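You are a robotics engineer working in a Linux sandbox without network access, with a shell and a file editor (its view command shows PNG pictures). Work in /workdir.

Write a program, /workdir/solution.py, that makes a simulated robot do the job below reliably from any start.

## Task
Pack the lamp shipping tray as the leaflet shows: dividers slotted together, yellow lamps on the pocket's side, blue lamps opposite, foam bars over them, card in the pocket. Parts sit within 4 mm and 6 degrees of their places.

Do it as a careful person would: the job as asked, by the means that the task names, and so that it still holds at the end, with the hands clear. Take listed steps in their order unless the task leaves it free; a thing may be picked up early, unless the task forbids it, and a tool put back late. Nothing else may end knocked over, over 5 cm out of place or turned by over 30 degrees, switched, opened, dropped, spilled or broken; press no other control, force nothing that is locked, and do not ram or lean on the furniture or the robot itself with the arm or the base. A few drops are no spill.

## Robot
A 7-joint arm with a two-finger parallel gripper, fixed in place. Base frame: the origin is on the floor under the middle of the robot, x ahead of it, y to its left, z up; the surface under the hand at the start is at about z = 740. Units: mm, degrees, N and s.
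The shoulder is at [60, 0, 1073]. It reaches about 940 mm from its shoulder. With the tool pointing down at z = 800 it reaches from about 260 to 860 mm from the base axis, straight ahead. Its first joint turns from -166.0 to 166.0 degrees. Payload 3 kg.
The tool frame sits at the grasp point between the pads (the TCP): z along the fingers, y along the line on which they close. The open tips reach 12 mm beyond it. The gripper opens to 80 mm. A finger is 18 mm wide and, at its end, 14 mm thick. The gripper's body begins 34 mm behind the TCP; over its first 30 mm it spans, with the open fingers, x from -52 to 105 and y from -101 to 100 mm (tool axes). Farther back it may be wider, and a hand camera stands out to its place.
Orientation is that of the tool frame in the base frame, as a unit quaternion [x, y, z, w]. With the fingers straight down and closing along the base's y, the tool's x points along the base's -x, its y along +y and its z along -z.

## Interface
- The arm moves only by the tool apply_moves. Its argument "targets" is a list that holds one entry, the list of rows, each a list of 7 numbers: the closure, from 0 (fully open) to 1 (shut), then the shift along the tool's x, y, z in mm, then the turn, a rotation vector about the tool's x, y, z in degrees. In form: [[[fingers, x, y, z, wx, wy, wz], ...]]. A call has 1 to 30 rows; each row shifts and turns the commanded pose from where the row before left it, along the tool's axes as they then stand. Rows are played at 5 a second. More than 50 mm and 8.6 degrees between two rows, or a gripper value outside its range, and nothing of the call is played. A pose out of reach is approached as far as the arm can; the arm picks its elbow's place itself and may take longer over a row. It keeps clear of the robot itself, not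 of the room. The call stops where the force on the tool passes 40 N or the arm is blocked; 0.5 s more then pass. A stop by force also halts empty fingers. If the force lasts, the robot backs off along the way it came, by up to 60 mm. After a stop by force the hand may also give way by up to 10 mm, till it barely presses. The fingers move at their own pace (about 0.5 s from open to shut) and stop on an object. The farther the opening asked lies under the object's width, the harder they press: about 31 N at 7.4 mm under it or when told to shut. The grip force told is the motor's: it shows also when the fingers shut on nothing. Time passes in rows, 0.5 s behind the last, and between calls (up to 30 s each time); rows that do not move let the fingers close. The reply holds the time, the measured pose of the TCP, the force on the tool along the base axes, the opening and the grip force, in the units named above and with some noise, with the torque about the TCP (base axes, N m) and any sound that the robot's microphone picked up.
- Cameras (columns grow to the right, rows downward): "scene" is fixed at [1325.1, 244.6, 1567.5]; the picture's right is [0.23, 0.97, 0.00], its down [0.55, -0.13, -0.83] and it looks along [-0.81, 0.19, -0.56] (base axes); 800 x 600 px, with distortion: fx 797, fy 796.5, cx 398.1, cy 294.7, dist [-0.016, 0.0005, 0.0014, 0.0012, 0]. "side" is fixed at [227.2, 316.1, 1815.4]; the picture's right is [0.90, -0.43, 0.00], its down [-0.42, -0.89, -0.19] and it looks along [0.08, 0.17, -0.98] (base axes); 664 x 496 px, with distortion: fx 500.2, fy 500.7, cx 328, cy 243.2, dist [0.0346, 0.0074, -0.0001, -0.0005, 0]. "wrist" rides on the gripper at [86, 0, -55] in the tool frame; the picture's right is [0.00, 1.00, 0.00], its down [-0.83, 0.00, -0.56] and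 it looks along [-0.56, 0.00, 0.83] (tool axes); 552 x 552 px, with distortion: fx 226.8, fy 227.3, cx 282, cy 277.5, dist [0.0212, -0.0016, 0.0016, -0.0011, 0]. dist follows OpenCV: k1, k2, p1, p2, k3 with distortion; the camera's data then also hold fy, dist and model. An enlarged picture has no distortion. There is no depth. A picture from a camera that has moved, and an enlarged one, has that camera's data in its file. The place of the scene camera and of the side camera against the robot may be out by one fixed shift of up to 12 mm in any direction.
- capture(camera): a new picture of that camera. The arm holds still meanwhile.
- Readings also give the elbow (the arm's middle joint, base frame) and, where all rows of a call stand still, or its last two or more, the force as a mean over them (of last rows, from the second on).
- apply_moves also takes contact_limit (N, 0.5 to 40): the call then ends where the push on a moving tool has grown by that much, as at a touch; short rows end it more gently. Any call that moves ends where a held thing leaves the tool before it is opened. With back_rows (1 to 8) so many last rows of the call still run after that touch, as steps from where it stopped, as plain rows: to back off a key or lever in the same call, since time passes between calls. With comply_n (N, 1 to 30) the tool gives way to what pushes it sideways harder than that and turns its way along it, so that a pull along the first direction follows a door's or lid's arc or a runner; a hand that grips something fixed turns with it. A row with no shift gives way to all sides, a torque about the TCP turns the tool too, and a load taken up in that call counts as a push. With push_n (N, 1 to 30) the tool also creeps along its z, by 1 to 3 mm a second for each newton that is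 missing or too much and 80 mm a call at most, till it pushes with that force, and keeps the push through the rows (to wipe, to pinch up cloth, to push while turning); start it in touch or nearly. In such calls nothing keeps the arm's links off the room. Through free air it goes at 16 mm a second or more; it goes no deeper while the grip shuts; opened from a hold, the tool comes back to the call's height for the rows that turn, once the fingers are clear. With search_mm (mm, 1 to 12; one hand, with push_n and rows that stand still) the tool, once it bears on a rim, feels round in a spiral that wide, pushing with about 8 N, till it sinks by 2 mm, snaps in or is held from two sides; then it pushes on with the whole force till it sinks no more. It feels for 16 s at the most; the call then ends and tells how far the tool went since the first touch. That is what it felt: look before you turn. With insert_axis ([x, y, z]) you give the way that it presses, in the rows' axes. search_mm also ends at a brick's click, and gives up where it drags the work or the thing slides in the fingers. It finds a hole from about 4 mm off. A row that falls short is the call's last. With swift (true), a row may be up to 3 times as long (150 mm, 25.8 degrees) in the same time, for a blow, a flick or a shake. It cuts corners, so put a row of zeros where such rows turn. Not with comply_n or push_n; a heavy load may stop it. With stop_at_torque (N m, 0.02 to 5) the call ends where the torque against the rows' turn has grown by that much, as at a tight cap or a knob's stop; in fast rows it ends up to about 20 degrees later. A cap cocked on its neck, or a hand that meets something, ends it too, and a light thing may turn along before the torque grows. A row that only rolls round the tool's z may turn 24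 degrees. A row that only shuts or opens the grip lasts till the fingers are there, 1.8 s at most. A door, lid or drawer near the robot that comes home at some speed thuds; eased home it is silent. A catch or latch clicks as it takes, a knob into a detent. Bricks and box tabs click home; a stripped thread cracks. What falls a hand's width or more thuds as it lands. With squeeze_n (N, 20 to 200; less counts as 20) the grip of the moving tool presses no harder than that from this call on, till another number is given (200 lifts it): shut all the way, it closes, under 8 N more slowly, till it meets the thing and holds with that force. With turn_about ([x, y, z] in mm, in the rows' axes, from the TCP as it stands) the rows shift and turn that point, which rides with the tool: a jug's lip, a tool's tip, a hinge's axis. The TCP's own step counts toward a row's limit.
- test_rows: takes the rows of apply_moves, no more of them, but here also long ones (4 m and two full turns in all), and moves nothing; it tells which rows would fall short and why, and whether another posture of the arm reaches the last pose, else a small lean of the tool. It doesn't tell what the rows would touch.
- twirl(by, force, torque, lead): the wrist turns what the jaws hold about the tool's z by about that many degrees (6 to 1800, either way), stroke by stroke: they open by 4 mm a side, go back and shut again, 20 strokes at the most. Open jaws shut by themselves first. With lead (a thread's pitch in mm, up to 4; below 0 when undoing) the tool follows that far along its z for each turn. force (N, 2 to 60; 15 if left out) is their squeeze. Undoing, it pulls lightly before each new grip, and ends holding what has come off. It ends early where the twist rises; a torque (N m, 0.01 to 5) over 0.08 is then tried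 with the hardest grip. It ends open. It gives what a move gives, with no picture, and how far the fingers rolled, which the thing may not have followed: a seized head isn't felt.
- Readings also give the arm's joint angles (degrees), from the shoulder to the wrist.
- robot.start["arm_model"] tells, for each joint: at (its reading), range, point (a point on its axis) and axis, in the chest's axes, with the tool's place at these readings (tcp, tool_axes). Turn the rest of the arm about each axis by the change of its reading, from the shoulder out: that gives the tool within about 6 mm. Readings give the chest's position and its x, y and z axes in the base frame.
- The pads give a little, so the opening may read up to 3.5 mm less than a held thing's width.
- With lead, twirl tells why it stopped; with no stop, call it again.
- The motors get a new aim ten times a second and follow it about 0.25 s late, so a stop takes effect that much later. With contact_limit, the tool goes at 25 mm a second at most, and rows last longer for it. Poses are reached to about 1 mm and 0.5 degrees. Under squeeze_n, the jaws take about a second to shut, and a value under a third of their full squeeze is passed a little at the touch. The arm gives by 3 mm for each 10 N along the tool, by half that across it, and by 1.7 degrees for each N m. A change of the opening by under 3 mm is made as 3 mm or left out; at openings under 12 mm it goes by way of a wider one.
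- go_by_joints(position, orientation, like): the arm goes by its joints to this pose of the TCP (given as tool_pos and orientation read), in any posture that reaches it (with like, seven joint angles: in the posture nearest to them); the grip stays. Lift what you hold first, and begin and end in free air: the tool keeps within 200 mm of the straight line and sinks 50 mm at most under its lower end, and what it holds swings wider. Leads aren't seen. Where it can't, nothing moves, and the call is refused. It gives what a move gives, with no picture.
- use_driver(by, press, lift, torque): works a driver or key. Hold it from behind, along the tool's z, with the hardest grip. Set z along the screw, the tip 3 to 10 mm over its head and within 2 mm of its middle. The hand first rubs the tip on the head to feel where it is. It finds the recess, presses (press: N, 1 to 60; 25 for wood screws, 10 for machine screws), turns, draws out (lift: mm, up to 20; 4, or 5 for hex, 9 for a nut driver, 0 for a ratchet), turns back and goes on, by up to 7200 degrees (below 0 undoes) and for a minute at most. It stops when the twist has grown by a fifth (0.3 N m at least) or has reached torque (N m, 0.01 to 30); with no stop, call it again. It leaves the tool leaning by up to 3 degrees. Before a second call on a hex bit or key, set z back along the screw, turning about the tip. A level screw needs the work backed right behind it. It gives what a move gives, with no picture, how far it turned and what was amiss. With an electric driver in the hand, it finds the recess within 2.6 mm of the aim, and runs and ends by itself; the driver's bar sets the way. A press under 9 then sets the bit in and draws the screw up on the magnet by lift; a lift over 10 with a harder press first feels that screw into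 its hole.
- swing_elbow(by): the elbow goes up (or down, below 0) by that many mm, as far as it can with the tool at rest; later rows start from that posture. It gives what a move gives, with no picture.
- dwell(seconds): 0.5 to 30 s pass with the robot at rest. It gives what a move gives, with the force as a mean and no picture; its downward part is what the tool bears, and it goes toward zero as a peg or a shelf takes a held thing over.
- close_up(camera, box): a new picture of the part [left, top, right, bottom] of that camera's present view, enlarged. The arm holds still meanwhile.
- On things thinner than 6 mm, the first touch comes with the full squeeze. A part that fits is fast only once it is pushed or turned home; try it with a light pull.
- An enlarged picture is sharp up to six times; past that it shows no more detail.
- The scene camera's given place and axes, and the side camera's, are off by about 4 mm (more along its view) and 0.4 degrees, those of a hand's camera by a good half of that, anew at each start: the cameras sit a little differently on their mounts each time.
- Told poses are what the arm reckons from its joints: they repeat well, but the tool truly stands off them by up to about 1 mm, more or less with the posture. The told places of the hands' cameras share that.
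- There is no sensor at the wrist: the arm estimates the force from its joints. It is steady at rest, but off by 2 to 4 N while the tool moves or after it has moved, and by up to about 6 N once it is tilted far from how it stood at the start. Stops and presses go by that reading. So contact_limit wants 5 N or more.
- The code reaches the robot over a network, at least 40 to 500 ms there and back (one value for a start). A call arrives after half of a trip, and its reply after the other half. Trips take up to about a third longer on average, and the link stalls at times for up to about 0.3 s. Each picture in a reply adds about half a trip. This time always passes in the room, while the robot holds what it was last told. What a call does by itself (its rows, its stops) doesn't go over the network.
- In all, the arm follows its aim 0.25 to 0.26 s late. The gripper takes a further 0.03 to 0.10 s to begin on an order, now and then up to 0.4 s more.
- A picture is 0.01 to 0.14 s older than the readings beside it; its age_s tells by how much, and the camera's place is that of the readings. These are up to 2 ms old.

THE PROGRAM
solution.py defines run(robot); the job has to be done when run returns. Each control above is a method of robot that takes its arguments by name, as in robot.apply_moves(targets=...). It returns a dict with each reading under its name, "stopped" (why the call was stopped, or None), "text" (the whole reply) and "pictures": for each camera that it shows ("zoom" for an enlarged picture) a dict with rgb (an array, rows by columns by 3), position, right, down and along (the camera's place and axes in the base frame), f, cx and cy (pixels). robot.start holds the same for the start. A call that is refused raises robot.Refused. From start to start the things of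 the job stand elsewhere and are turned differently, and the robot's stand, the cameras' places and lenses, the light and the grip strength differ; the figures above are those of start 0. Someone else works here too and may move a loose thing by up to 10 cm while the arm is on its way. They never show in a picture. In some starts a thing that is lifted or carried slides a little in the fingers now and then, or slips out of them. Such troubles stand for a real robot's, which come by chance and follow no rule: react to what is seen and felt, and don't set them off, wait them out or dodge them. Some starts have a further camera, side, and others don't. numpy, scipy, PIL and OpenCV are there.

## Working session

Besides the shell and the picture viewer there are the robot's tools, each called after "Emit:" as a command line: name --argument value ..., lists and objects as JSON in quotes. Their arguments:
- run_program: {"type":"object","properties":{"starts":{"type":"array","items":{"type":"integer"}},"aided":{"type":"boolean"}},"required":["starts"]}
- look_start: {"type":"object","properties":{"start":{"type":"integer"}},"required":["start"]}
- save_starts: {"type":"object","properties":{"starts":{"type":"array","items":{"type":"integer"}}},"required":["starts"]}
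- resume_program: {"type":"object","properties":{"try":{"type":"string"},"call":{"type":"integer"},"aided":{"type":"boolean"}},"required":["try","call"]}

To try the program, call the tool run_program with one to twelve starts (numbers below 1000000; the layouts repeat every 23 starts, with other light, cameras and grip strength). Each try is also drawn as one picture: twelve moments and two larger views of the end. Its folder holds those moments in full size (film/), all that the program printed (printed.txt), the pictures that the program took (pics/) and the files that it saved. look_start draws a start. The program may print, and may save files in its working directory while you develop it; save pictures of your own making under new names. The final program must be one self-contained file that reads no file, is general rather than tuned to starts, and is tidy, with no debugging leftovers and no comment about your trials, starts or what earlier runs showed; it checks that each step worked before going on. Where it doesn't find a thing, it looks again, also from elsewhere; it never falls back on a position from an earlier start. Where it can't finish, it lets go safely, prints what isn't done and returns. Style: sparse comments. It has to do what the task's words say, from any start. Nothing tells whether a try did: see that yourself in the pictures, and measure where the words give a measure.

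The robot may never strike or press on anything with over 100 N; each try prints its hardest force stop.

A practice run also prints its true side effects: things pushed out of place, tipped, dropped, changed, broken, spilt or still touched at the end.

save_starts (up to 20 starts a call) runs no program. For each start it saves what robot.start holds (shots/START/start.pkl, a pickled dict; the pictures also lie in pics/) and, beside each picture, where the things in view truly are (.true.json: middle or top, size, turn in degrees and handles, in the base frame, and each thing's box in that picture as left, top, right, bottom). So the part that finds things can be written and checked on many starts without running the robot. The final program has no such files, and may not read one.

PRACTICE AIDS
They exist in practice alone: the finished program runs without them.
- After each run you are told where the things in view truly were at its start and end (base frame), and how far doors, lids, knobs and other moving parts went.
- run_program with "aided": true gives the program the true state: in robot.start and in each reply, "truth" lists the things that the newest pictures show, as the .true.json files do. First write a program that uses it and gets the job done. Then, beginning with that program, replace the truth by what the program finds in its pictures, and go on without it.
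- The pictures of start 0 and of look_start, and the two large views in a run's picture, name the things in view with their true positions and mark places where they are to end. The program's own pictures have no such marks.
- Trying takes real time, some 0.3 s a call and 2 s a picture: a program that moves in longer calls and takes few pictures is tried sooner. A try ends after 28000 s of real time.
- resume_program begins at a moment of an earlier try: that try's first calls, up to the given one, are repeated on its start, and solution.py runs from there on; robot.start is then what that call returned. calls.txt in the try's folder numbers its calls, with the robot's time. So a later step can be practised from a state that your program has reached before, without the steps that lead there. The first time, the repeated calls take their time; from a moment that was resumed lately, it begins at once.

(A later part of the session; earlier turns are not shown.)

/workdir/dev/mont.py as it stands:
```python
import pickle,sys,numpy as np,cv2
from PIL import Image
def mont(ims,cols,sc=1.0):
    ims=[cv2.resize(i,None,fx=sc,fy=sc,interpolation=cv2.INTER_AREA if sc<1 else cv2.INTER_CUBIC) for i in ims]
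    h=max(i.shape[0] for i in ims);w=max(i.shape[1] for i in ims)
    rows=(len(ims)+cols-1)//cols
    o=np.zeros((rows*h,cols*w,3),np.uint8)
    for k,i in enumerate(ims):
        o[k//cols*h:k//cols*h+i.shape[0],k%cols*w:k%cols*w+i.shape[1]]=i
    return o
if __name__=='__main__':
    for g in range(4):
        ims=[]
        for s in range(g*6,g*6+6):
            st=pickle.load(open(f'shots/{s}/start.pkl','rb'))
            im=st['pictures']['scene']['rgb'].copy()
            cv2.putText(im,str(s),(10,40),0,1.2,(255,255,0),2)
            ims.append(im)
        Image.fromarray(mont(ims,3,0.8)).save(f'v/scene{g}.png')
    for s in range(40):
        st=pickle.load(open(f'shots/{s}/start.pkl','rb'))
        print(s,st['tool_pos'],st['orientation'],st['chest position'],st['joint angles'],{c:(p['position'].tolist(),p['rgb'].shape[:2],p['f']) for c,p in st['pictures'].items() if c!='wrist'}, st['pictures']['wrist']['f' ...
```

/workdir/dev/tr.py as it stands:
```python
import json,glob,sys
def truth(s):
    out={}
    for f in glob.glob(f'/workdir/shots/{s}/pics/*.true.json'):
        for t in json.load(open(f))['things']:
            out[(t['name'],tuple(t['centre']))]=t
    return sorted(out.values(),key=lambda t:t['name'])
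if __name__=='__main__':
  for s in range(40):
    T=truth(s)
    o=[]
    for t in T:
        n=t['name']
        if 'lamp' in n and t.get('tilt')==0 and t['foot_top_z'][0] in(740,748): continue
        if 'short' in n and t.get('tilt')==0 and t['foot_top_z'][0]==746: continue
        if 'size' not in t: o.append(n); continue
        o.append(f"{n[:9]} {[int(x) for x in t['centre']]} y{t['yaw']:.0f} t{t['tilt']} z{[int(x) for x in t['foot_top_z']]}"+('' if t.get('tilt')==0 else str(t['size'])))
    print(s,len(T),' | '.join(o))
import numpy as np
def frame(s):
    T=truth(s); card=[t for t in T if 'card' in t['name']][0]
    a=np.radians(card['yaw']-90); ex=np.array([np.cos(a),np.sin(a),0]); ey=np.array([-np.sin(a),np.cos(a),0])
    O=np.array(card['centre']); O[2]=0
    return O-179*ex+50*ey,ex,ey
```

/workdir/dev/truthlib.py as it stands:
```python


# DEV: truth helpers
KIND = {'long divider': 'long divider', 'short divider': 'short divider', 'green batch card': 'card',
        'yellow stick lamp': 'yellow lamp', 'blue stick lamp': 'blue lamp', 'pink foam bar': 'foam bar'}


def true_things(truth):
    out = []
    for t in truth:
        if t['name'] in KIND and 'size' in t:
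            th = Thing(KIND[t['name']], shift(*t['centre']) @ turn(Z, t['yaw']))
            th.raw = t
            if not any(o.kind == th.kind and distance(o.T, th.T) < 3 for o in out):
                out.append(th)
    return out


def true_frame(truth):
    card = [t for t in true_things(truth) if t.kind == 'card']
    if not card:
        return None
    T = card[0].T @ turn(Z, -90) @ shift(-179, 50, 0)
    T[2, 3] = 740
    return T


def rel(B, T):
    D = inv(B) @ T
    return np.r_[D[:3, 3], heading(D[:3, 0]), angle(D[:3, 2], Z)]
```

```bash
cd /workdir && cat src/f_find.py
```

```text
# ---------------------------------------------------------------- finding things

def grid_poses(frame, points, turns):
    """Every one of the turns at every one of the points, both given in the frame."""
    poses = np.tile(turns, (len(points), 1, 1))
    poses[:, :3, 3] += np.repeat(points, len(turns), axis=0)
    return frame @ poses


def yaws(step, full=180):
    return np.array([turn(Z, a) for a in np.arange(0, full, step)])


def coloured(views, colour, frame, points, share=.55):
    """The points that have the colour in most of the views that show them."""
    seen, hits = 0, 0
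    for view in views:
        v, u, inside = view.locate(view.project(put(frame, points)))
        seen, hits = seen + inside, hits + inside * view.colours[v, u, COLOURS.index(colour)]
    return points[(hits > share * seen) & (seen >= min(2, len(views)))]


def best_guesses(kind, views, poses, count, apart=12., slack=2.5):
    """The poses that look most like the thing, no two of them much alike."""
    shape = SHAPES[kind]

    def score(part):
        outline = edge_score([shape.sketch] * len(views), views, part, slack)
        return outline + .6 * colour_score(shape, views, part)

    if not len(poses):
        return []
    poses = poses[np.argsort(-np.concatenate([score(poses[k:k + 1000]) for k in range(0, len(poses), 1000)]))]
    kept = []
    while len(poses) and len(kept) < count:
        kept.append(poses[0])
        x, _, z = np.einsum('nij,ij->jn', poses[:, :3, :3], poses[0][:3, :3])
        alike = z > .95 if kind in LAMPS else np.minimum(abs(x), abs(z)) > .95
        poses = poses[~alike | (np.linalg.norm(poses[:, :3, 3] - poses[0][:3, 3], axis=1) > apart)]
    return kept


def on_bench(s, degrees):
    return (s, s, 0, 0, 0, degrees)


def find_fixture(kind, views, frame, points, turns, step, count=4):
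    fits = [fit(kind, views, T, on_bench(step, 3), slacks=(6, 3, 1.5))
            for T in best_guesses(kind, views, grid_poses(frame, points, turns), count, 3 * step, .6 * step)]
    return max(fits, key=lambda f: f.score, default=None)


def find_tray(view, top):
    """The tray in one far picture, with its -y side towards the robot."""
    points = lattice(np.arange(-600, 1000, 10), np.arange(-950, 950, 10), [top])
    points = points[abs(np.linalg.norm(points[:, :2] - SHOULDER[:2], axis=1) - 600) < 280]
    view.camera.learn_grey([view], points)
    wood = coloured([view], 'wood', np.eye(4), points + RIM * Z)
    points = points[cKDTree(wood[:, :2]).query(points[:, :2])[0] < 80] if len(wood) else points[:0]
    found = find_fixture('tray', [view], np.eye(4), points, yaws(9), 10, 8)
    if found and found.T[:3, 1] @ (found.T[:3, 3] - SHOULDER) < 0:
        found.T = found.T @ turn(Z, 180)
    return found


BENCH_AREA = ((-660, 600), (-290, 280))


def area_points(step, heights=(0,)):
    return lattice(*[np.arange(*limits, step) for limits in BENCH_AREA], heights)


def frames_along(x, rolls):
    """Turns whose x lies along the direction, rolled about it by each angle from z up."""
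    y = unit(np.cross(Z, x) + 1e-6 * Y)
    return np.array([pose(R=np.transpose([x, y, np.cross(x, y)])) @ turn(X, a) for a in rolls])


def resting_guesses(kind, views, bench):
    """Poses in which the part stands or lies level where its colour is seen."""
    colour, (length, thick, height) = SHAPES[kind].colour, SIZE[kind]

    def spread(z, step, turns, at=0, share=.45):
        return grid_poses(bench.T, coloured(views, colour, bench.T, area_points(step, [z + at]), share) - at * Z, turns)

    if kind in LAMPS:
        holes = grid_poses(bench.rack, np.insert(RACK_HOLES, 2, 8 + height / 2, axis=1), np.eye(4)[None])
        cells = [place for row in LAMPS for place in bench.places(row)]
        return np.concatenate([holes, cells, spread(height / 2, 5, np.eye(4)[None], -18, .2)])
    if kind == 'foam bar':
        return spread(height / 2, 6, yaws(4), 6)
    slots = grid_poses(bench.stand, lattice(STAND_SLOTS, span(-15, 15, 5), [6 + height / 2]), turn(Z, 90)[None])
    slots = np.concatenate([slots, bench.places(kind)])
    if colour == 'grey':
        return slots
    return np.concatenate([slots, spread(height / 2, 5, yaws(3)), spread(thick + 1, 6, yaws(3, 360) @ turn(X, 90))])


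def tumbled_lamps(kind, views, frame):
    seeds = coloured(views, SHAPES[kind].colour, frame, area_points(7, np.arange(10, 130, 9)), .4)
    axes = [turn(Z, a) @ turn(Y, tilt) @ shift(z=8) for tilt in (1, 22, 45, 68, 90, 112, 135, 160)
            for a in np.arange(0, 360, 22 / np.sin(np.radians(tilt)))]
    return grid_poses(frame, seeds, np.array(axes))


def straight_edges(views, frame):
    """Straight edges above the bench that several views agree on, as pairs of end points."""
    found = []
    for (a, A), (b, B) in itertools.permutations([(view, view.segments()) for view in views], 2):
        normals, along = unit(np.cross(B[:, 0], B[:, 1])), B[:, 1] - B[:, 0]
        slope = np.einsum('iek,jk->ije', A, normals)
        ends = a.eye + A[:, None] * ((normals @ (b.eye - a.eye))[:, None] / (slope + 1e-9))[..., None]
        place = np.einsum('ijek,jk->ije', unit(ends - b.eye) - B[:, :1], along / np.sum(along ** 2, axis=1)[:, None])
        shared = np.minimum(place.max(axis=2), 1) - np.maximum(place.min(axis=2), 0)
        found.append(ends[(shared > .6 * np.ptp(place, axis=2)) & (abs(slope).min(axis=2) > .06)])
    ends = np.concatenate(found)
    q, length = put(inv(frame), ends), np.linalg.norm(ends[:, 1] - ends[:, 0], axis=1)
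    low, high = np.transpose([*BENCH_AREA, (-4, 150)])
    ends = ends[((q > low) & (q < high)).all(axis=(1, 2)) & (length > 32) & (length < 235)]
    poses = np.tile(np.eye(4), (len(ends), 1, 1))
    poses[:, :3, 3], poses[:, :3, 0] = ends[:, 0], (ends[:, 1] - ends[:, 0]) / 50
    ruler = np.array(line((0, 0, 0), (50, 0, 0), step=5))
    support = edge_score([ruler] * len(views), views, poses, 1.)
    kept = np.zeros((0, 2, 3))
    for pair in ends[np.argsort(-support)[:3000]]:
        if len(kept) < 300 and all(abs(kept - p).max(axis=(1, 2)).min(initial=99) > 6 for p in (pair, pair[::-1])):
            kept = np.concatenate([kept, [pair]])
    return kept


def tumbled_boards(kind, edges):
    """Poses in which one of the part's long edges lies on one of these."""
    length, thick, height = SIZE[kind]
    poses = [np.zeros((0, 4, 4))]
    for a, b in edges:
        for long, wide, rest in ((length, height, np.eye(4)), (height, length, turn(Y, 90)))[:1 + (kind == 'card')]:
            spare = long - np.linalg.norm(b - a)
            if -8 < spare < .7 * long:
                middles = (a + b) / 2 + span(-spare / 2, spare / 2, 8)[:, None] * unit(b - a)
                offset = shift(0, thick / 2 if kind == 'foam bar' else 0, -wide / 2) @ rest
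                poses.append(grid_poses(np.eye(4), middles, frames_along(unit(b - a), range(0, 360, 10)) @ offset))
    return np.concatenate(poses)


def levelled(kind, T, bench):
    """The pose near T in which the part rests level on whatever is under it, or None."""
    if kind in LAMPS:
        T = shift(*T[:3, 3]) @ turn(Z, heading(T[:3, 2])) @ turn(Y, angle(T[:3, 2], Z))
    k = np.argmax(abs(T[2, :3]))
    up = T[:3, k] * np.sign(T[2, k])
    holders = [(bench.tray, np.add(TRAY_OUTER, 6), PLACES[kind][0][2] - SIZE[kind][2] / 2),
               (bench.rack, RACK_HALF, 8 if k == 2 and kind in LAMPS else 34), (bench.stand, STAND_HALF, 6)]
    floor = next((z for F, half, z in holders if all(abs(put(inv(F), T[:3, 3])[:2]) < half)), 0)
    sink = T[2, 3] - SIZE[kind][k] / 2 - bench.top - floor
    if angle(up, Z) > 6 or abs(sink) > (9 if kind in LAMPS else 6.5):
        return None
    return raised(swung(T, up, Z), -sink)


def best_views(kind, views, T, count=4):
    """The views that show a part near T from closest by and least hidden."""
    def worth(view):
        shown = view.locate(view.project(put(T, corners(SIZE[kind]))))[2].mean()
        if kind in LAMPS:
            shown *= np.clip(colour_score(SHAPES[kind], [view], T[None])[0], .05, .5)
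        return -shown / np.linalg.norm(view.eye - T[:3, 3])
    return sorted(views, key=worth)[:count]


def refine(kind, views, T, bench, doubt=3.):
    """Fits a part near T: as resting level, unless some other pose is clearly better."""
    def level_fit(T):
        T = levelled(kind, T, bench)
        return None if T is None else fit(kind, views, T, on_bench(doubt, 2 * (kind not in LAMPS or T[2, 2] < .5)))

    best = level_fit(T)
    if not best or best.edges < .42 or (kind in PLATES and best.T[2, 2] < .5):
        free = fit(kind, views, best.T if best else T, (doubt, doubt, doubt) + (7 if kind in LAMPS else 4,) * 3)
        best = best or level_fit(free.T)
        free.score -= .1 if kind in LAMPS or abs(free.T[2, 1]) < .8 else .04
        if not best or free.score > best.score:
            best = free
    if kind not in LAMPS and best.T[2, 2] < .95:
        flipped = judge(kind, views, best.T @ turn(X, 180))
        if (flipped.T[2, 2] > 0 if kind == 'foam bar' else flipped.edges + .5 * flipped.colour > best.edges + .5 * best.colour):
            best.T = flipped.T
    return best


def claimed(kind, T, bench, but=None):
    """Whether a known part of the same shape takes up this pose."""
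    half = np.add(SIZE[kind], 4) / 2
    return any((abs(put(inv(T) @ t.T, .6 * SKINS[kind])) < half).all(axis=1).mean() > .25
               for t in bench.things if t is not but and SIZE[t.kind] == SIZE[kind])


def candidates(kind, views, bench, guesses):
    """The guesses that hold up in a fit, best first, each with the views that it was fitted in."""
    fits = []
    for T in guesses:
        near = best_views(kind, views, T)
        f = refine(kind, near, T, bench)
        dbg('      ', kind, rel(bench.T, f.T).round(), 'e%.2f c%.2f' % (f.edges, f.colour))  #D
        if f.edges > .3 and f.colour > .2:
            fits.append((f, near))
    return sorted(fits, key=lambda pair: -pair[0].score)


def find_front(views, frame):
    """The y of the bench's front edge."""
    edge = np.array(line((-400, 0, 0), (400, 0, 0), step=10))
    ys = np.arange(-420, -180, .5)
    return ys[np.argmax(edge_score([edge] * len(views), views, np.array([frame @ shift(y=y) for y in ys]), .5))]


def map_clutter(views, bench):
    """Points that unknown things may take up: those through which no view sees the bare bench."""
    heights = np.arange(0, 121, 8)
    points = area_points(6, heights)
    bare, other = 0, 0
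    for view in views:
        light = blur(view.logs(.07)[..., 1], 1.)
        plain = ((view.colours[..., COLOURS.index('grey')] > .5) & (light > -.6) & (light < .3)
                 & (blur(np.linalg.norm(view.thin_edges, axis=2), 1.5) < .06))
        known = grown(np.any([view.outline(solid) for solid in bench.solids()], axis=0), 7)
        v, u, seen = view.locate(view.project(put(bench.T, points)))
        bare, other = bare + (seen & (plain & ~known)[v, u]), other + (seen & ~(plain | known)[v, u])
    taken = ((bare == 0) & (other > 1) & (points[:, 1] > bench.front + 6))
    taken = np.cumprod(taken.reshape(len(np.arange(*BENCH_AREA[0], 6)), -1, len(heights)), axis=2) > 0
    taken[..., 1:] = binary_opening(taken[..., 1:], np.ones((3, 3, 1)))
    points = put(bench.T, points[taken.ravel()] * [1, 1, .6] + 4 * Z)
    return points[cKDTree(np.vstack(bench.solids())[:, :2]).query(points[:, :2])[0] > 9]
```

```bash
cd /workdir && cat src/g_job.py; cat dev/spy.py dev/drop.py dev/mk.sh dev/mkdrop.sh dev/sum.sh dev/dsum.sh dev/off.py dev/p6.py dev/p2.py
```

```text
# ---------------------------------------------------------------- the job

LOOKOUTS = ((-110, 60), (-330, 60), (-330, -170), (-110, -170), (110, -170), (330, -170), (230, 10))
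BENCH_TOP, LOOKOUT_HEIGHT = 740., 380
TRAY_VIEWS = ((0, 25), (330, -20), (270, 0), (225, -20), (180, 25))
NUDGES = ((0, 0), (2.5, 0), (-2.5, 0), (0, 2), (0, -2), (4.5, 0), (-4.5, 0))


def surroundings(kind, T, margin):
    return put(T, corners(np.add(SIZE[kind], 2 * margin)))


def way_out(grasp):
    """The direction in which the open hand leaves a part: as steeply up as the fingers allow."""
    closing = grasp[:3, 1]
    return unit(Z - closing[2] * closing) if abs(closing[2]) < .8 else -grasp[:3, 2]


class Job:
    def __init__(self, robot):
        self.robot, self.arm = robot, Arm(robot)
        self.camera = HandCamera(self.arm)
        self.bench = None
        self.lookouts, self.first_views = [], []
        self.held = None

    # ------------------------------------------------------------ getting about

    def travel(self, goal, load=None):
        poses = Room(self.bench).route(self.arm.T, goal, max(self.arm.width, 80 * (1 - self.arm.closure)), load)
        if poses is None:
            raise Trouble('no free way')
        stopped = self.arm.follow(poses)
        if stopped:
            raise Trouble(stopped)
        self.arm.lift_elbow()

    def lookout(self, x, y):
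        B = self.bench.T
        eye = put(B, (x, y, LOOKOUT_HEIGHT))
        for back in range(0, 400, 20):
            T = self.camera.tool_pose(eye - back * unit((eye - SHOULDER) * [1, 1, 0]), heading(B[:3, 0]) + 270, 10)
            if posture(T):
                break
        return T

    def overview(self):
        """Pictures of the whole bench from above."""
        self.arm.closure = 1.
        self.lookouts = self.lookouts or [self.lookout(x, y) for x, y in LOOKOUTS]
        views = []
        for T in self.lookouts:
            if views:
                self.arm.move(T)
            else:
                self.travel(T)
            self.arm.settle(T)
            tag('wide')  #D
            views.append(self.camera.take())
        return views

    # ------------------------------------------------------------ looking

    def sight_tray(self):
        """The tray as a fixed camera sees it; the arm moves aside if it hides the tray."""
        pictures = self.robot.start['pictures']
        for swing in (-40, 80, -40, None):
            for name in ('scene', 'side'):
                found = name in pictures and find_tray(View(pictures[name], Camera()), BENCH_TOP)
                if found and found.edges > .5 and found.colour > .4:
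                    return found.T
            if swing is not None:
                self.arm.move(shift(*SHOULDER) @ turn(Z, swing) @ shift(*-SHOULDER) @ self.arm.T)
                pictures = {name: self.robot.capture(camera=name)['pictures'][name] for name in pictures}
        raise Trouble('no tray in sight')

    def fixture(self, kind, views, step, turns):
        points = area_points(step)
        outside = points[:, 1] > 100 if kind == 'leaflet' else (abs(points[:, :2]) > (150, 110)).any(axis=1)
        found = find_fixture(kind, views, self.bench.T, points[outside], turns, step)
        dbg(kind, rel(self.bench.T, found.T).round(), 'e%.2f c%.2f' % (found.edges, found.colour))  #D
        if found.edges < .25:
            raise Trouble(f'no {kind} in sight')
        return found.T

    def measure_tray(self, wide):
        """Looks at the tray from all sides, which also tells how the hand camera sits."""
        B, views = self.bench.T, []
        for azimuth, lean in TRAY_VIEWS:
            azimuth += heading(B[:3, 0])
            sight = (fingers_down(azimuth, lean) @ turn(Y, -20))[:3, 2]
            T = self.camera.tool_pose(put(B, (0, 0, RIM)) - 230 * sight, azimuth, lean)
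            if np.isfinite(Room(self.bench).price(T, 0)):
                self.travel(T)
                tag('cal')  #D
                views.append(self.camera.take(put(B, corners((250, 175, 0)) + (0, 0, RIM))))
        T, misfit = calibrate(wide + views, B)
        dbg('calibrated', len(views), rel(true_T(), T), self.camera.mount, misfit)  #D
        if len(views) < 3 or misfit > 1:
            raise Trouble('the tray could not be measured')
        return T, max((T, T @ turn(Z, 180)), key=lambda F: judge('pocket', views, F, .7).score)

    def explore(self):
        self.bench = bench = Bench(self.sight_tray())
        views = self.overview()
        self.camera.learn_grey(views, put(bench.T, lattice(span(-400, 400, 10), span(-250, 130, 10), [0])))
        bench.T = bench.tray = fit('tray', views, bench.T, (10, 10, 3, 0, 0, 1.5), slacks=(8, 4, 1.5)).T
        leaflet = self.fixture('leaflet', views, 12, np.array([turn(Z, a) for a in range(-24, 25, 4)]))
        bench.fixtures = [put(leaflet @ LEAFLET_LEAN, box_points((-212, 0, -2), (212, 299, 2), 8))]
        bench.T, bench.tray = self.measure_tray(views)
        bench.front = find_front(views, bench.T)
        bench.stand, bench.rack = (self.fixture(kind, views, 8, yaws(90)) for kind in ('stand', 'rack'))
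        bench.fixtures += [put(bench.stand, box_points((-84.5, -70, 0), (84.5, 70, 6))),
                           put(bench.stand, box_points((-82, -26, 0), (82, 26, 30))),
                           put(bench.rack, box_points((-58, -118, 0), (58, 118, 34)))]
        self.take_stock(views)
        self.first_views = views

    def missing(self, kind):
        return len(PLACES[kind]) - sum(thing.kind == kind for thing in self.bench.things)

    def unexplained(self, kind, views):
        bench = self.bench
        known = [(SHAPES[t.kind].colour, t.points()) for t in bench.things if t.kind == kind]
        known += [('wood', put(bench.tray, corners((240, 156, RIM)) + RIM / 2 * Z)),
                  ('wood', put(bench.stand, corners((170, 141, 6)) + 3 * Z))]
        return [view.without(known) for view in views]

    def enlist(self, kind, fits, least):
        for f, near in sorted(fits, key=lambda pair: -pair[0].score):
            if f.edges > least and self.missing(kind) and not claimed(kind, f.T, self.bench):
                self.bench.things.append(Thing(kind, f.T, near[:3]))

    def find(self, kind, views):
        """Finds the parts of a kind: first those that rest level, then any that have tumbled."""
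        bench, rest = self.bench, self.unexplained(kind, views)
        poses = resting_guesses(kind, rest, bench)
        fits = candidates(kind, views, bench, best_guesses(kind, rest, poses, self.missing(kind) + 4, 25))
        self.enlist(kind, fits, .45)
        if kind == 'short divider' and self.first_views and self.missing(kind):
            views = [view.since(first) for view, first in zip(views, self.first_views)]
        for _ in range(self.missing(kind)):
            rest = self.unexplained(kind, views)
            if kind in LAMPS:
                poses = tumbled_lamps(kind, rest, bench.T)
            else:
                rest = [view.since(first) for view, first in zip(rest, self.first_views)] or rest
                poses = tumbled_boards(kind, straight_edges(rest, bench.T))
            fits += candidates(kind, views, bench, best_guesses(kind, rest, poses, 10))
            self.enlist(kind, fits, .45)
            if not self.missing(kind):
                break
        self.enlist(kind, fits, .38)

    def take_stock(self, views):
        """Finds every part that is not in its place yet."""
        bench = self.bench
        loose = [thing for kind in PLACES for thing in bench.loose(kind)]
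        bench.things = [thing for thing in bench.things if thing not in loose]
        for kind in filter(self.missing, PLACES):
            self.find(kind, views)
        bench.clutter = map_clutter(views, bench)
        report(self)  #D

    def look_again(self, thing, view):
        """Corrects a part's pose from a new view; tells whether it is still about where it was."""
        kind, bench = thing.kind, self.bench
        stays = refine(kind, [view] + thing.views[:2], thing.T, bench)
        here = judge(kind, [view], stays.T)
        dbg('   look', 'e%.2f c%.2f' % (here.edges, here.colour), 'shift', rel(thing.T, stays.T)[:3], err(kind, stays.T))  #D
        if kind == 'foam bar' or here.edges < .4:
            poses = resting_guesses(kind, [view], bench)
            poses = poses[np.linalg.norm(poses[:, :3, 3] - thing.T[:3, 3], axis=1) < 120]
            for f, _ in candidates(kind, [view], bench, best_guesses(kind, [view], poses, 3, 25)):
                if f.edges > .4 and f.score > here.score + .04 and distance(f.T, stays.T) > 4 \
                        and not claimed(kind, f.T, bench, thing):
                    dbg('   MOVED by', rel(thing.T, f.T), err(kind, f.T))  #D
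                    thing.T, thing.views = f.T, [view]
                    return False
        if here.edges < .3:
            raise Trouble(f'the {kind} is not where it was')
        close = apart(kind, stays.T, thing.T) < 8
        thing.T = stays.T
        thing.views.insert(0, view)
        return close

    # ------------------------------------------------------------ handling

    def choose(self, kind):
        bench, near, best = self.bench, self.arm.T, Plan()
        things = list(filter(bench.over_tray, bench.loose(kind))) or bench.loose(kind)
        if not things:
            raise Trouble(f'no {kind} in sight')
        for thing in things:
            best = plan_packing(bench, thing, near, under=best.cost) or best
        if best.cost > 110:
            for thing in things:
                plan = plan_regrasp(bench, thing, near)
                if plan.cost + 40 < best.cost:
                    best = plan
        if not best:
            raise Trouble(f'no {kind} within reach')
        return best

    def approach(self, plan):
        """Brings the open hand close to the part; tells whether the part is still there."""
        arm, thing, hold = self.arm, plan.thing, plan.hold
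        grasp = plan.source @ hold.G
        out = way_out(grasp)
        near = next(d for d in range(8, 200, 3) if gap(thing.points(), moved(grasp, d * out), hand_boxes(0)[5:7]) > 8)
        arm.closure = 1 - hold.approach / 80
        self.travel(moved(grasp, (near + 50) * out))
        for step in range(2):
            tag(('pre ', 'low ')[step] + thing.kind)  #D
            if not self.look_again(thing, self.camera.take(surroundings(thing.kind, thing.T, 12) if step else None)):
                if step:
                    arm.move(moved(arm.T, 50 * out))
                return False
            plan.source = nearest_twin(thing.kind, thing.T, plan.source)
            arm.settle(moved(plan.source @ hold.G, near * out))
        return True

    def holding(self, hold):
        least = hold.shut - 3 if hold.shut else max(.7, hold.width - 4)
        return least < self.arm.width < hold.width + 2.5 and self.arm.squeeze > 5

    def pick(self, plan):
        """Takes the part off the bench; gives the tool's pose in the part's frame."""
        arm, thing, hold = self.arm, plan.thing, plan.hold
        grasp = plan.source @ hold.G
        out = way_out(grasp)
        touched = arm.feel(grasp, 8, 3)
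        if distance(arm.T, grasp) > max(3, hold.short):
            arm.move(moved(arm.T, 60 * out))
            raise Trouble(f'something is in the way at the {thing.kind}')
        if touched and not hold.short:
            arm.move(moved(arm.T, out))
        off = put(inv(grasp), arm.T[:3, 3])
        arm.grip(hold.shut)
        dbg('   gripped', arm.width, arm.squeeze, 'off', off, 'touched' * touched, np.round(arm.joints))  #D
        if not self.holding(hold):
            arm.grip(hold.approach)
            arm.move(moved(arm.T, 60 * out))
            raise Trouble(f'the fingers missed the {thing.kind}')
        self.bench.things.remove(thing)
        self.held = plan
        plan.G = hold.G @ shift(off[0], 0, off[2])
        arm.feel(raised(arm.T, 10), 15)
        return plan.G

    def check_hold(self, plan, G):
        """Measures how the part sits in the fingers now."""
        kind, tool = plan.thing.kind, self.arm.T
        if not self.holding(plan.hold):
            raise Trouble(f'the {kind} slipped out')
        if kind not in LAMPS:
            dbg('   in hand', err(kind, tool @ inv(G)))  #D
            return G
        T = tool @ inv(G)
        tag('hand ' + kind)  #D
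        view = self.camera.take(surroundings(kind, T, 10))
        before, now = judge(kind, [view], T), fit(kind, [view], T, (2, 0, 4, 0, 2, 0), tool)
        dbg('   in hand e%.2f -> %.2f' % (before.edges, now.edges), rel(T, now.T), 'was', err(kind, T), 'now', err(kind, now.T))  #D
        if now.edges > max(.4, before.edges + .04):
            return inv(now.T) @ tool
        return G

    def lower(self, plan, G):
        """Feels the held part down into its place or onto the bench."""
        arm, kind = self.arm, plan.thing.kind
        seat = raised(plan.target, -DROP.get(kind, 0)) if plan.final else plan.target
        room = Room(self.bench)
        end = next((d for d in range(-3, 19, 2)
                    if room.clearance(raised(seat, d + plan.hold.short) @ G, plan.hold.release) > 1.5), 18)
        if not plan.final:
            arm.settle(raised(seat, 45) @ G)
            arm.feel(raised(seat, max(end, -1.5)) @ G, 7, 2.5)
            return seat
        slack = {'foam bar': 36, 'card': 24}.get(kind, 12)
        for x, y in NUDGES:
            aim = seat @ shift(x, y)
            if kind == 'card':
                aside = -3.4 * self.bench.tray[:3, 1]
                arm.settle(moved(raised(aim, ENTRY[kind]), aside) @ G)
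                arm.feel(moved(raised(aim, 45), aside) @ G)
                arm.feel(raised(aim, 43) @ G)
            else:
                arm.settle(raised(aim, ENTRY[kind]) @ G)
            touched = arm.feel(raised(aim, end) @ G, 8, 3)
            height = (arm.T @ inv(G))[2, 3] - seat[2, 3]
            dbg('   down', (x, y), 'aim', end, 'touched' * touched, 'height %.1f' % height, arm.force, arm.width)  #D
            if not self.holding(plan.hold):
                raise Trouble(f'the {kind} slipped out')
            if height < max(slack, end + 2):
                return seat
            arm.move(raised(aim, ENTRY[kind]) @ G)
        raise Trouble(f'the {kind} does not go in')

    def let_go(self, plan):
        arm = self.arm
        arm.grip(plan.hold.release)
        self.held = None
        out = way_out(arm.T)
        arm.feel(moved(arm.T, 22 * out), 10)
        arm.move(moved(arm.T, 55 * out))

    def confirm(self, plan, T):
        """Looks whether the part lies as it should."""
        kind, bench = plan.thing.kind, self.bench
        tag('post ' + kind)  #D
        view = self.camera.take(surroundings(kind, T, 25))
        found = refine(kind, [view], T, bench)
        if plan.final:
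            seated = fit(kind, [view], T, on_bench(1, .7), slacks=(1, .3), doubt=.01)
            dbg('   seated e%.2f c%.2f' % (seated.edges, seated.colour), rel(T, seated.T))  #D
            if kind in PLATES or seated.edges > found.edges - .08:
                found = seated
        dbg('   rests e%.2f c%.2f' % (found.edges, found.colour), rel(T, found.T), err(kind, found.T), 'true', err(kind, T))  #D
        if found.edges < .25:
            raise Trouble(f'the {kind} is not where it was put')
        bench.things.append(Thing(kind, found.T, [] if plan.final else [view]))

    def advance(self, kind):
        """Moves one part of this kind into the tray, or to where it can be taken better."""
        plan = self.choose(kind)
        dbg(kind, 'packs' if plan.final else 'STAGE', 'cost %.0f' % plan.cost, 'G', plan.hold.G[:3, 3], rotvec((plan.hold.G @ FINGERS_DOWN)[:3, :3]).round(), 'from', rel(self.bench.T, plan.source).round(), 'to', rel(self.bench.T, plan.target).round(), calls())  #D
        if not self.approach(plan):
            return
        G = self.pick(plan)
        self.travel(raised(plan.target, 85 if kind in LAMPS else 62) @ G, (kind, G))
        seat = self.lower(plan, self.check_hold(plan, G))
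        self.let_go(plan)
        self.confirm(plan, seat)

    def put_back(self, plan):
        plan.target, plan.final = plan.source, False
        self.travel(raised(plan.target, 62) @ plan.G, (plan.thing.kind, plan.G))
        self.lower(plan, plan.G)
        self.let_go(plan)

    def recover(self):
        """Frees the hand and looks the whole bench over again."""
        if self.held and self.holding(self.held.hold):
            self.put_back(self.held)
        self.held = None
        self.arm.feel(raised(self.arm.T, 25), 12)
        self.take_stock(self.overview())

    def undone(self):
        return [kind for kind in PLACES if self.bench is None or self.bench.vacant(kind)]

    def run(self):
        self.explore()
        troubles = 0
        for _ in range(60):
            if not self.undone():
                break
            try:
                self.advance(self.undone()[0])
            except Trouble as trouble:
                print('Looking again:', trouble)
                dbg(calls())  #D
                troubles += 1
                if troubles > 4:
                    raise
                self.recover()
        self.arm.move(raised(self.arm.T, 100))


def run(robot):
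    robot = spy(robot)  #D
    job = Job(robot)
    try:
        job.run()
    except Trouble as trouble:
        print('Stopped:', trouble)
    print('Not done: ' + ', '.join(job.undone()) if job.undone() else 'The tray is packed.')
    finish(job)  #D


# DEV instrumentation
import pickle
import resource
import time
np.set_printoptions(suppress=True, linewidth=200, precision=1)
SPY = None


class Spy:
    def __init__(self, robot):
        self.robot, self.start, self.n, self.tag, self.last = robot, robot.start, 0, '', robot.start
        self.truth = robot.start.get('truth')
        self.Refused, self.calls, self.t0 = robot.Refused, 0, time.time()
        self.wides, self.seen = [], []
        self.B = true_frame(self.truth) if self.truth else None

    def __getattr__(self, name):
        def call(**kw):
            r = getattr(self.robot, name)(**kw)
            self.calls += 1
            self.truth = r.get('truth', self.truth)
            if name == 'capture' and self.tag == 'wide':
                self.wides = (self.wides + [r.get('truth') or []])[-7:]
                self.seen = sum(self.wides, [])
            if 'tool_pos' in r:
                self.last = r
            if r.get('stopped') and 'as was asked' not in r['stopped']:
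                print('   stop@%d:' % self.calls, r['stopped'][:70], np.round(r.get('wrist_force', 0), 1))
            if 'heard' in r['text']:
                print('   sound@%d:' % self.calls, [l for l in r['text'].split('\n') if 'heard' in l][:2])
            if name in ('capture', 'close_up'):
                d = dict(list(r['pictures'].values())[0])
                d.update(png=cv2.imencode('.png', d['rgb'][..., ::-1])[1].tobytes(), truth=r.get('truth'), call=self.calls,
                         tool_pos=self.last['tool_pos'], orientation=self.last['orientation'], grip=self.last['grip_width'])
                del d['rgb']
                pickle.dump(d, open('p%03d_%s.pkl' % (self.n, self.tag.replace(' ', '_')), 'wb'))
                self.n += 1
            return r
        return call


def spy(robot):
    global SPY
    SPY = Spy(robot)
    return SPY


def tag(name):
    SPY.tag = name


def calls():
    return '[call %d p%d t%.0f real %.0f cpu %.0f %dMB]' % (SPY.calls, SPY.n, SPY.last['time_s'], time.time() - SPY.t0, time.process_time(), resource.getrusage(0).ru_maxrss / 1e3)


def dbg(*a):
    print(*a)


def true_T():
    return SPY.B if SPY.B is not None else np.eye(4)


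def err(kind, T, truth=None):
    if not SPY.truth:
        return ''
    c = [t for t in true_things(truth or SPY.truth) if t.kind == kind]
    if not c:
        return 'unseen'
    t = min(c, key=lambda t: distance(t.T, T))
    return 'err%s tilt %.0f/%.0f' % (true_T()[:3, :3].T @ (T[:3, 3] - t.T[:3, 3]), angle(T[:3, 2], Z), t.raw['tilt'])


def report(job):
    b = job.bench
    for t in b.things:
        if t in b.loose(t.kind):
            print('  stock', t.kind, rel(b.T, t.T).round(), err(t.kind, t.T, SPY.seen))
    print('  missing', {k: job.missing(k) for k in PLACES if job.missing(k)}, 'front', b.front, calls())
    save(job, 'state%03d.pkl' % SPY.n)


def save(job, name):
    b = job.bench
    pickle.dump(dict(T=b.T, tray=b.tray, stand=b.stand, rack=b.rack, fixtures=b.fixtures, clutter=b.clutter, front=b.front,
                     things=[(t.kind, t.T) for t in b.things], mount=job.camera.mount, grey=job.camera.grey, tool=job.arm.T), open(name, 'wb'))


def finish(job):
    if job.bench:
        save(job, 'state_end.pkl')
    print('END', calls())
    print(' ' * 2500)


# DEV: drops parts on purpose
DROP_KINDS = __KINDS__
DROP_ROWS = __ROWS__
_travel, _undone, _choose = Job.travel, Job.undone, Job.choose
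DROPS = dict(n=0, skip=set(), rng=None, last=None)


def travel(self, goal, load=None):
    if DROPS['rng'] is None:
        DROPS['rng'] = np.random.default_rng(int(self.robot.start['pictures']['scene']['rgb'].sum()))
    key = load and (load[0], len(self.bench.vacant(load[0])))
    if load and load[0] in DROP_KINDS and key != DROPS['last']:
        DROPS['last'] = key
        poses = Room(self.bench).route(self.arm.T, goal, self.arm.width, load)
        k = min(int(DROPS['rng'].integers(*DROP_ROWS)), len(poses) - 2)
        poses = poses[:k + 2]
        steps = [inv(A) @ B for A, B in zip([self.arm.T] + poses, poses)]
        wide = 1 - (self.held.hold.width + 5) / 80
        rows = [[self.arm.closure if i < k else wide, *map(float, S[:3, 3]), *map(float, rotvec(S[:3, :3]))] for i, S in enumerate(steps)]
        self.arm.read(self.robot.apply_moves(targets=[rows[:30]]))
        self.arm.closure, self.held = wide, None
        DROPS['n'] += 1
        print('DROP', load[0], 'row', k, 'at', rel(self.bench.T, self.arm.T)[:3].round())
        raise Trouble('dropped')
    _travel(self, goal, load)


def job_run(self):
    self.explore()
    fails = 0
    for _ in range(70):
        todo = [k for k in self.undone() if k not in DROPS['skip']]
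        if not todo or list(PLACES).index(todo[0]) > max(map(list(PLACES).index, DROP_KINDS)):
            break
        try:
            self.advance(todo[0])
        except Trouble as trouble:
            print('Looking again:', trouble, calls())
            if str(trouble) != 'dropped':
                fails += 1
                if fails > 3:
                    break
                if str(trouble).startswith('no ') and 'free' not in str(trouble):
                    DROPS['skip'].add(todo[0])
                    continue
            self.recover()
            for t in true_things(SPY.seen):
                if t.raw['tilt'] > 4:
                    print('  TRUE', t.kind, rel(self.bench.T, t.T)[:4].round(), t.raw['tilt'])


Job.travel, Job.run = travel, job_run
cd /workdir
if [ "$1" = final ]; then cat src/*.py | grep -v '#D$' > solution.py; else cat src/*.py dev/truthlib.py dev/spy.py $2 > solution.py; fi
python3 -c "import ast;ast.parse(open('/workdir/solution.py').read())"; wc -l solution.py
cd /workdir; sed "s/__KINDS__/$1/; s/__ROWS__/$2/" dev/drop.py > /tmp/drop.py; sh dev/mk.sh dev /tmp/drop.py
# usage: sum.sh RUNNUMBER
cd /workdir; for d in runs/$1_start*; do echo "== $d"; grep -E "Looking|Stopped|MOVED|STAGE|missing \{'|stop@|sound@|END|Not done|down \([^0]|down \(0, [^0]|Error|line " $d/printed.txt | cut -c1-${2:-170} | head -${3:-30}; done
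cd /workdir; for d in runs/$1_start*; do echo "== $d"; grep -E "DROP|TRUE|Looking|Stopped|MOVED|STAGE|missing \{'|stop@|END|Not done|down \([^0]|down \(0, [^0]|Error|line |stock.*tilt ([1-9][0-9]*/|[0-9]*/[1-9][0-9]|[0-9]*/[3-9])" $d/printed.txt | grep -v "dropped" | sed 's/ real.*\]//; s/  */ /g' | cut -c1-${2:-150} | head -${3:-40}; done
# offline job on a recorded run
from lib import *
import resource
class Fake: pass
def restore(run,state='state012.pkl'):
    d=pickle.load(open(f'/workdir/runs/{run}/{state}','rb'))
    b=Bench(d['T']); b.tray,b.stand,b.rack,b.fixtures,b.clutter,b.front=[d[k] for k in('tray','stand','rack','fixtures','clutter','front')]
    b.things=[Thing(k,T) for k,T in d['things']]
    j=Job.__new__(Job); j.bench=b; j.camera=Camera(); j.camera.mount=d['mount']; j.camera.grey=d['grey']; j.arm=Fake(); j.arm.T=d['tool']; j.held=None; j.lookouts=[]
    j.first_views=[view(f,j.camera) for f in pics(run,'wide')[:7]]
    return j
def report(j):
    for t in j.bench.things: dbg('  stock',t.kind,rel(j.bench.T,t.T).round())
def mem(): return resource.getrusage(0).ru_maxrss//1000
import lib; lib.report=report
def case(run,n):
    """job and the seven wide views that end before picture n, with the state of that moment"""
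    j=restore(run,'state%03d.pkl'%n)
    vs=[view(pics(run,'%03d_wide'%k)[0],j.camera) for k in range(n-7,n)]
    tr=true_things(sum([v.d['truth'] for v in vs],[]))
    return j,vs,tr
from off import *
# re-find the parts of one kind in recorded surveys
for a in sys.argv[1:]:
    run,n,kind=a.split(':'); kind={'b':'blue lamp','y':'yellow lamp','s':'short divider','l':'long divider','c':'card','f':'foam bar'}[kind]
    j,vs,tr=case('0'+run,int(n)); b=j.bench
    b.things=[t for t in b.things if t not in b.loose(kind)]
    t=time.time(); j.find(kind,vs); out=''
    for th in b.loose(kind):
        c=min([x for x in tr if x.kind==kind],key=lambda x:distance(x.T,th.T)); f=judge(kind,th.views,th.T)
        if th.tilt>2 or distance(c.T,th.T)>3: out+=' | %s e%.2f c%.2f d%.0f t%.0f'%(rel(b.T,th.T)[:3].round(),f.edges,f.colour,distance(c.T,th.T),th.tilt-c.raw['tilt'])
    print(a,'%.0fs'%(time.time()-t),'missing',j.missing(kind),out,flush=True)
    for th in b.loose(kind):
        if th.tilt<5: continue
        t=time.time(); p=plan_packing(b,th,j.arm.T)
        if p.cost>110: p=plan_regrasp(b,th,j.arm.T) or p
        print('      ',rel(b.T,th.T)[[0,1,4]].round(),'%.0fs'%(time.time()-t),'NONE' if not p else ('packs' if p.final else 'stage',round(p.cost),p.hold.G[2,3].round(),rotvec((p.hold.G@FINGERS_DOWN)[:3,:3])[1].round(),p.hold.approach,rel(b.T,p.target)[[0,1,4]].round()).__repr__().replace('np.float64','').replace('array',''),flush=True)
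from off import *
for run,st in [('013_start1','state%03d.pkl'%k) for k in (12,19,26,33,40)]+[('013_start3','state012.pkl'),('013_start13','state012.pkl')]:
    j=restore(run,st); b=j.bench; th=[t for t in b.things if t.kind=='long divider'][0]
    t=time.time()
    try: p=j.choose('long divider')
    except Trouble as e: print(run,e,time.time()-t); continue
    print(run,'%.0f'%p.cost,p.final,p.hold.G[:3,3],p.hold.approach,'clear',Room(b,th).clearance(raised(p.source@p.hold.G,p.hold.short),p.hold.approach),rel(b.T,p.target).round(),'%.1fs'%(time.time()-t))
    room=Room(b,th); th.T=p.target; q=plan_packing(b,th,j.arm.T); Tg=q.source@q.hold.G; po=posture(Tg)
    r=Room(b); out=way_out(Tg)
    r1=r.route(raised(p.target@p.hold.G,60),moved(Tg,70*out),20); b.things.remove(th); r2=Room(b).route(raised(Tg,10),raised(q.target,62)@q.hold.G,4,('long divider',q.hold.G))
    print('    then %.0f'%q.cost,q.hold.G[:3,3],rotvec((q.hold.G@FINGERS_DOWN)[:3,:3]).round(),{k:round(po[k]) for k in('twist','roll','stretch')},r1 and len(r1),r2 and len(r2))
```

```bash
cd /workdir && sh dev/mk.sh dev && cd dev && timeout 550 python3 p2.py 2>&1 | cut -c1-220
```

```text
1829 solution.py
013_start1 132 False [108.5   7.5   0. ] 58.00000000000001 clear 7.586631770810939 [ 240. -258.    2.   25.   90.] 2.2s
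    then 65 [68.  0. 22.] [ -0. -24.   0.] {'twist': 64, 'roll': -94, 'stretch': 429} 29 29
013_start1 129 False [108.5   7.5   0. ] 58.0 clear 7.778204471010724 [ 240. -258.    2.   25.   90.] 2.3s
    then 65 [68.  0. 22.] [ -0. -24.   0.] {'twist': 64, 'roll': -94, 'stretch': 429} 29 29
013_start1 129 False [108.5   7.5   0. ] 58.0 clear 7.629300280048908 [ 240. -258.    2.   25.   90.] 2.3s
    then 65 [68.  0. 22.] [ -0. -24.   0.] {'twist': 64, 'roll': -94, 'stretch': 429} 29 29
013_start1 144 False [108.5   7.5   0. ] 64.0 clear 3.9901589586579576 [ 240. -258.    2.   25.   90.] 1.9s
    then 65 [68.  0. 22.] [ -0. -24.   0.] {'twist': 64, 'roll': -94, 'stretch': 429} 29 29
013_start1 147 False [108.5   7.5   0. ] 64.0 clear 3.7684580101262686 [ 240. -258.    2.   25.   90.] 2.1s
    then 65 [68.  0. 22.] [ -0. -24.   0.] {'twist': 64, 'roll': -94, 'stretch': 429} 29 29
013_start3 no long divider within reach 1.216097116470337
013_start13 124 False [104.07   6.92   0.16] 64.07873090012436 clear 14.498722147461246 [ 340. -259.    2.  -25.   90.] 2.0s
    then 67 [-40.   0.  22.] [ -0. -24.   0.] {'twist': 103, 'roll': -94, 'stretch': 430} 29 29
```

```bash
cd /workdir && ls runs | tail -30 | tr '\n' ' '; grep -E "long divider|stock long" runs/01[34]_start3/printed.txt | cut -c1-200 | head -20; cat dev/lib.py dev/util.py dev/truthlib.py
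```

```text
007_start0 008_start0 008_start2 009_start11 009_start4 009_start5 009_start6 009_start7 009_start9 010_start6 011_start0 011_start2 011_start4 011_start6 012_start11 012_start12 012_start5 012_start8 012_start9 013_start1 013_start13 013_start3 014_start1 014_start15 014_start16 014_start17 015_start18 015_start19 015_start20 015_start8        long divider [357. -36.   6.  93.  97.] e0.63 c0.90
       long divider [360. -90.   2.  93.  90.] e0.38 c0.56
       long divider [359. -63.   2.  93.  90.] e0.29 c0.68
  stock long divider [357. -36.   6.  93.  97.] err[0.8 0.1 1.6] tilt 97/97
long divider STAGE cost 130 G [-99.    6.6  -0.2] [  -0. -130. -125.] from [357. -36.   6.  93.  97.] to [-380. -258.    2.  -25.   90.] [call 46 p12 t58 real 57 cpu 29 306MB]
long divider packs cost 54 G [-68.   0.  22.] [-0.  0.  0.] from [-380. -259.    3.  155.   90.] to [ 0.  0. 59.  0.  0.] [call 69 p15 t123 real 77 cpu 30 306MB]
       long divider [-344. -233.    5.  -86.   89.] e0.38 c0.24
       long divider [-370. -253.    1.   12.   90.] e0.41 c0.28
       long divider [-359. -198.    4.   21.   88.] e0.40 c0.32
import sys,glob,pickle,time,os
sys.path.insert(0,'/workdir/dev')
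for f in sorted(glob.glob('/workdir/src/*.py'))+['/workdir/dev/truthlib.py']:
    exec(compile(open(f).read(),f,'exec'))
from util import load,show
from tr import truth,frame
np.set_printoptions(suppress=True,linewidth=200,precision=2)
def toolof(d): return pose(d['tool_pos'],Rotation.from_quat(d['orientation']).as_matrix())
def view(f,cam):
    d=load(f); v=View(d,cam,toolof(d),d['grip']) if d['rgb'].shape[1]==552 else View(d,cam); v.d=d; v.name=f; return v
def pics(run,pat): return sorted(glob.glob(f'/workdir/runs/{run}/p*{pat}*.pkl'))
def trueT(s):
    O,ex,ey=frame(s); return pose([O[0],O[1],740],np.array([ex,ey,Z]).T)
def rough_cam(run):
    cam=Camera(); s=int(run.split('start')[1]); B=trueT(s)
    if os.path.exists(f'/workdir/runs/{run}/cal.npy'): cam.mount[:]=np.load(f'/workdir/runs/{run}/cal.npy')[4:10]
    cam.learn_grey([view(f,cam) for f in pics(run,'wide')[:6]],put(B,lattice(span(-400,400,10),span(-260,140,10),[0]))); return cam
def calT(run): c=np.load(f'/workdir/runs/{run}/cal.npy'); return shift(c[0],c[1],c[2]-70)@turn(Z,c[3])
PAL=np.array([(150,90,30),(255,230,0),(255,90,170),(0,80,255),(0,200,0),(155,155,155),(90,110,110),(0,0,0)],float)
def paint(v): return (np.clip(v.colours@PAL,0,255)*np.where(v.open,1,.3)[...,None]).astype(np.uint8)
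def edgeim(v,s=1):
    e=v.edges(s); m=np.clip(np.linalg.norm(e,axis=2),0,1); h=(np.arctan2(e[...,1],e[...,0])%(2*np.pi))/(2*np.pi)*179
    return cv2.cvtColor(np.stack([h,np.full_like(h,200),m*255],-1).astype(np.uint8),cv2.COLOR_HSV2RGB)
def overlay(v,items,sc=1.):
    im=cv2.resize(np.clip(255*(v.rgb/255.)**.7,0,255).astype(np.uint8),None,fx=sc,fy=sc,interpolation=cv2.INTER_CUBIC)
    for kind,T in items:
        L=SHAPES[kind].lines_seen(put(inv(T),v.eye))
        if not len(L): continue
        a=v.project(put(T,L[:,:3]-.8*L[:,3:6])); b=v.project(put(T,L[:,:3]+.8*L[:,3:6]))
        for p,q in zip(a,b): cv2.line(im,tuple((((p+.5)*sc-.5)*16).astype(int)),tuple((((q+.5)*sc-.5)*16).astype(int)),(255,0,0) if 'lamp' not in kind else (255,0,255),1,cv2.LINE_AA,4)
    return im
def tthings(v): return true_things(v.d['truth'])
def rel(B,T):
    D=inv(B)@T; return np.r_[D[:3,3],heading(D[:3,0]),angle(D[:3,2],Z)]
def dbg(*a):
    if os.environ.get('DBG'): print(*a)
import pickle,numpy as np,cv2,sys
from PIL import Image
sys.path.insert(0,'/workdir/dev')
from mont import mont
def load(f):
    d=pickle.load(open(f,'rb'))
    if 'png' in d: d['rgb']=cv2.imdecode(np.frombuffer(d['png'],np.uint8),1)[...,::-1].copy()
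    return d
def show(ims,name,cols=3,sc=1.0):
    Image.fromarray(mont(ims,cols,sc)).save(f'/workdir/v/{name}.png')
from scipy.spatial.transform import Rotation as Rot
class Cam0:
    def __init__(s,d,fix=np.zeros(6)):
        s.rgb=d['rgb']; R=np.array([d['right'],d['down'],d['along']],float)
        u,_,vt=np.linalg.svd(R); R=u@vt
        s.p=np.array(d['position'],float)+R.T@fix[:3]
        s.R=Rot.from_rotvec(fix[3:],degrees=True).as_matrix().T@R
        s.f=d['f']; s.fy=d.get('fy',d['f']); s.cx=d['cx']; s.cy=d['cy']; s.dist=np.array(d.get('dist',[0]*5),float)
    def project(s,P):
        q=(np.asarray(P,float)-s.p)@s.R.T
        x,y=q[...,0]/q[...,2],q[...,1]/q[...,2]
        k1,k2,p1,p2,k3=s.dist; r=x*x+y*y; g=1+r*(k1+r*(k2+r*k3))
        return np.stack([s.cx+s.f*(x*g+2*p1*x*y+p2*(r+2*x*x)), s.cy+s.fy*(y*g+p1*(r+2*y*y)+2*p2*x*y)],-1)
    def plane(s,O,ex,ey,xr,yr,res):
        xs=np.arange(xr[0],xr[1],res); ys=np.arange(yr[1],yr[0],-res)
        P=np.array(O,float)+xs[None,:,None]*np.array(ex,float)+ys[:,None,None]*np.array(ey,float)
        uv=s.project(P).astype(np.float32)
        return cv2.remap(s.rgb,uv[...,0],uv[...,1],cv2.INTER_CUBIC)
def grid(im,xr,yr,res,step=10):
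    im=im.copy()
    for x in np.arange(np.ceil(xr[0]/step)*step,xr[1],step):
        u=int(round((x-xr[0])/res)); cv2.line(im,(u,0),(u,8),(0,255,255),1); cv2.putText(im,f'{x:.0f}',(u-10,20),0,.35,(0,255,255),1)
        for y in np.arange(np.ceil(yr[0]/step)*step,yr[1],step):
            v=int(round((yr[1]-y)/res)); cv2.circle(im,(u,v),1,(0,255,255),-1)
    for y in np.arange(np.ceil(yr[0]/step)*step,yr[1],step):
        v=int(round((yr[1]-y)/res)); cv2.putText(im,f'{y:.0f}',(2,v+4),0,.35,(0,255,255),1)
    return im


# DEV: truth helpers
KIND = {'long divider': 'long divider', 'short divider': 'short divider', 'green batch card': 'card',
        'yellow stick lamp': 'yellow lamp', 'blue stick lamp': 'blue lamp', 'pink foam bar': 'foam bar'}


def true_things(truth):
    out = []
    for t in truth:
        if t['name'] in KIND and 'size' in t:
            th = Thing(KIND[t['name']], shift(*t['centre']) @ turn(Z, t['yaw']))
            th.raw = t
            if not any(o.kind == th.kind and distance(o.T, th.T) < 3 for o in out):
                out.append(th)
    return out


def true_frame(truth):
    card = [t for t in true_things(truth) if t.kind == 'card']
    if not card:
        return None
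    T = card[0].T @ turn(Z, -90) @ shift(-179, 50, 0)
    T[2, 3] = 740
    return T


def rel(B, T):
    D = inv(B) @ T
    return np.r_[D[:3, 3], heading(D[:3, 0]), angle(D[:3, 2], Z)]
```

```bash
cd /workdir && cat dev/leaf.py | head -30; ls v | tr '\n' ' '; ls runs/012_start12 | tail -30 | tr '\n' ' '
```

```text
from fit0 import *
from tr import *
def quad(rgb,cam,guess):
    g=cv2.GaussianBlur(rgb.min(2),(0,0),1)
    u=cam.project(guess).astype(int)
    best=None
    th=np.percentile(g[max(0,u[1]-30):u[1]+30,max(0,u[0]-30):u[0]+30],75)*.78
    m=(g>th).astype(np.uint8); m=cv2.morphologyEx(m,cv2.MORPH_CLOSE,np.ones((3,3)))
    for c in cv2.findContours(m,cv2.RETR_EXTERNAL,cv2.CHAIN_APPROX_NONE)[0]:
        if cv2.pointPolygonTest(c,(float(u[0]),float(u[1])),False)>0:
            h=cv2.convexHull(c); q=cv2.approxPolyDP(h,6,True)[:,0]
            return q
for s in (1,3,7,12,14,17,20,21,22,24,26):
    st=pickle.load(open(f'/workdir/shots/{s}/start.pkl','rb')); O,ex,ey=frame(s)
    c=Cam0(st['pictures']['scene']); q=quad(c.rgb,c,O+300*ey+[0,0,880])
    if q is None or len(q)!=4: print(s,None if q is None else len(q)); continue
    def corners(x):
        a,l=np.radians(x[2:4]); u=ex*np.cos(a)+ey*np.sin(a); b=-ex*np.sin(a)+ey*np.cos(a); v=b*np.sin(l)+np.array([0,0,np.cos(l)])
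        p=O+x[0]*ex+x[1]*ey+[0,0,742]
        return np.array([p-u*x[4]/2,p+u*x[4]/2,p+u*x[4]/2+v*x[5],p-u*x[4]/2+v*x[5]])
    x=np.array([0,200,0,35,420,297.])
    import itertools
    o=min(itertools.permutations(range(4)),key=lambda o:np.sum((q[list(o)]-c.project(corners(x)))**2))
    r=least_squares(lambda x:(c.project(corners(x))-q[list(o)]).ravel(),x)
    print(s,r.x.round(1),round(r.cost,1))
a.png b.png c.png g1.png scene0.png scene1.png scene2.png scene3.png p043_post_yellow_lamp.pkl p044_pre_yellow_lamp.pkl p045_low_yellow_lamp.pkl p046_hand_yellow_lamp.pkl p047_post_yellow_lamp.pkl p048_pre_yellow_lamp.pkl p049_low_yellow_lamp.pkl p050_hand_yellow_lamp.pkl p051_post_yellow_lamp.pkl p052_pre_yellow_lamp.pkl p053_low_yellow_lamp.pkl p054_hand_yellow_lamp.pkl p055_post_yellow_lamp.pkl p056_pre_foam_bar.pkl p057_low_foam_bar.pkl p058_post_foam_bar.pkl p059_pre_foam_bar.pkl p060_low_foam_bar.pkl p061_post_foam_bar.pkl p062_pre_foam_bar.pkl p063_low_foam_bar.pkl p064_post_foam_bar.pkl p065_pre_card.pkl p066_low_card.pkl p067_post_card.pkl pics printed.txt solution.py state012.pkl state_end.pkl 
```

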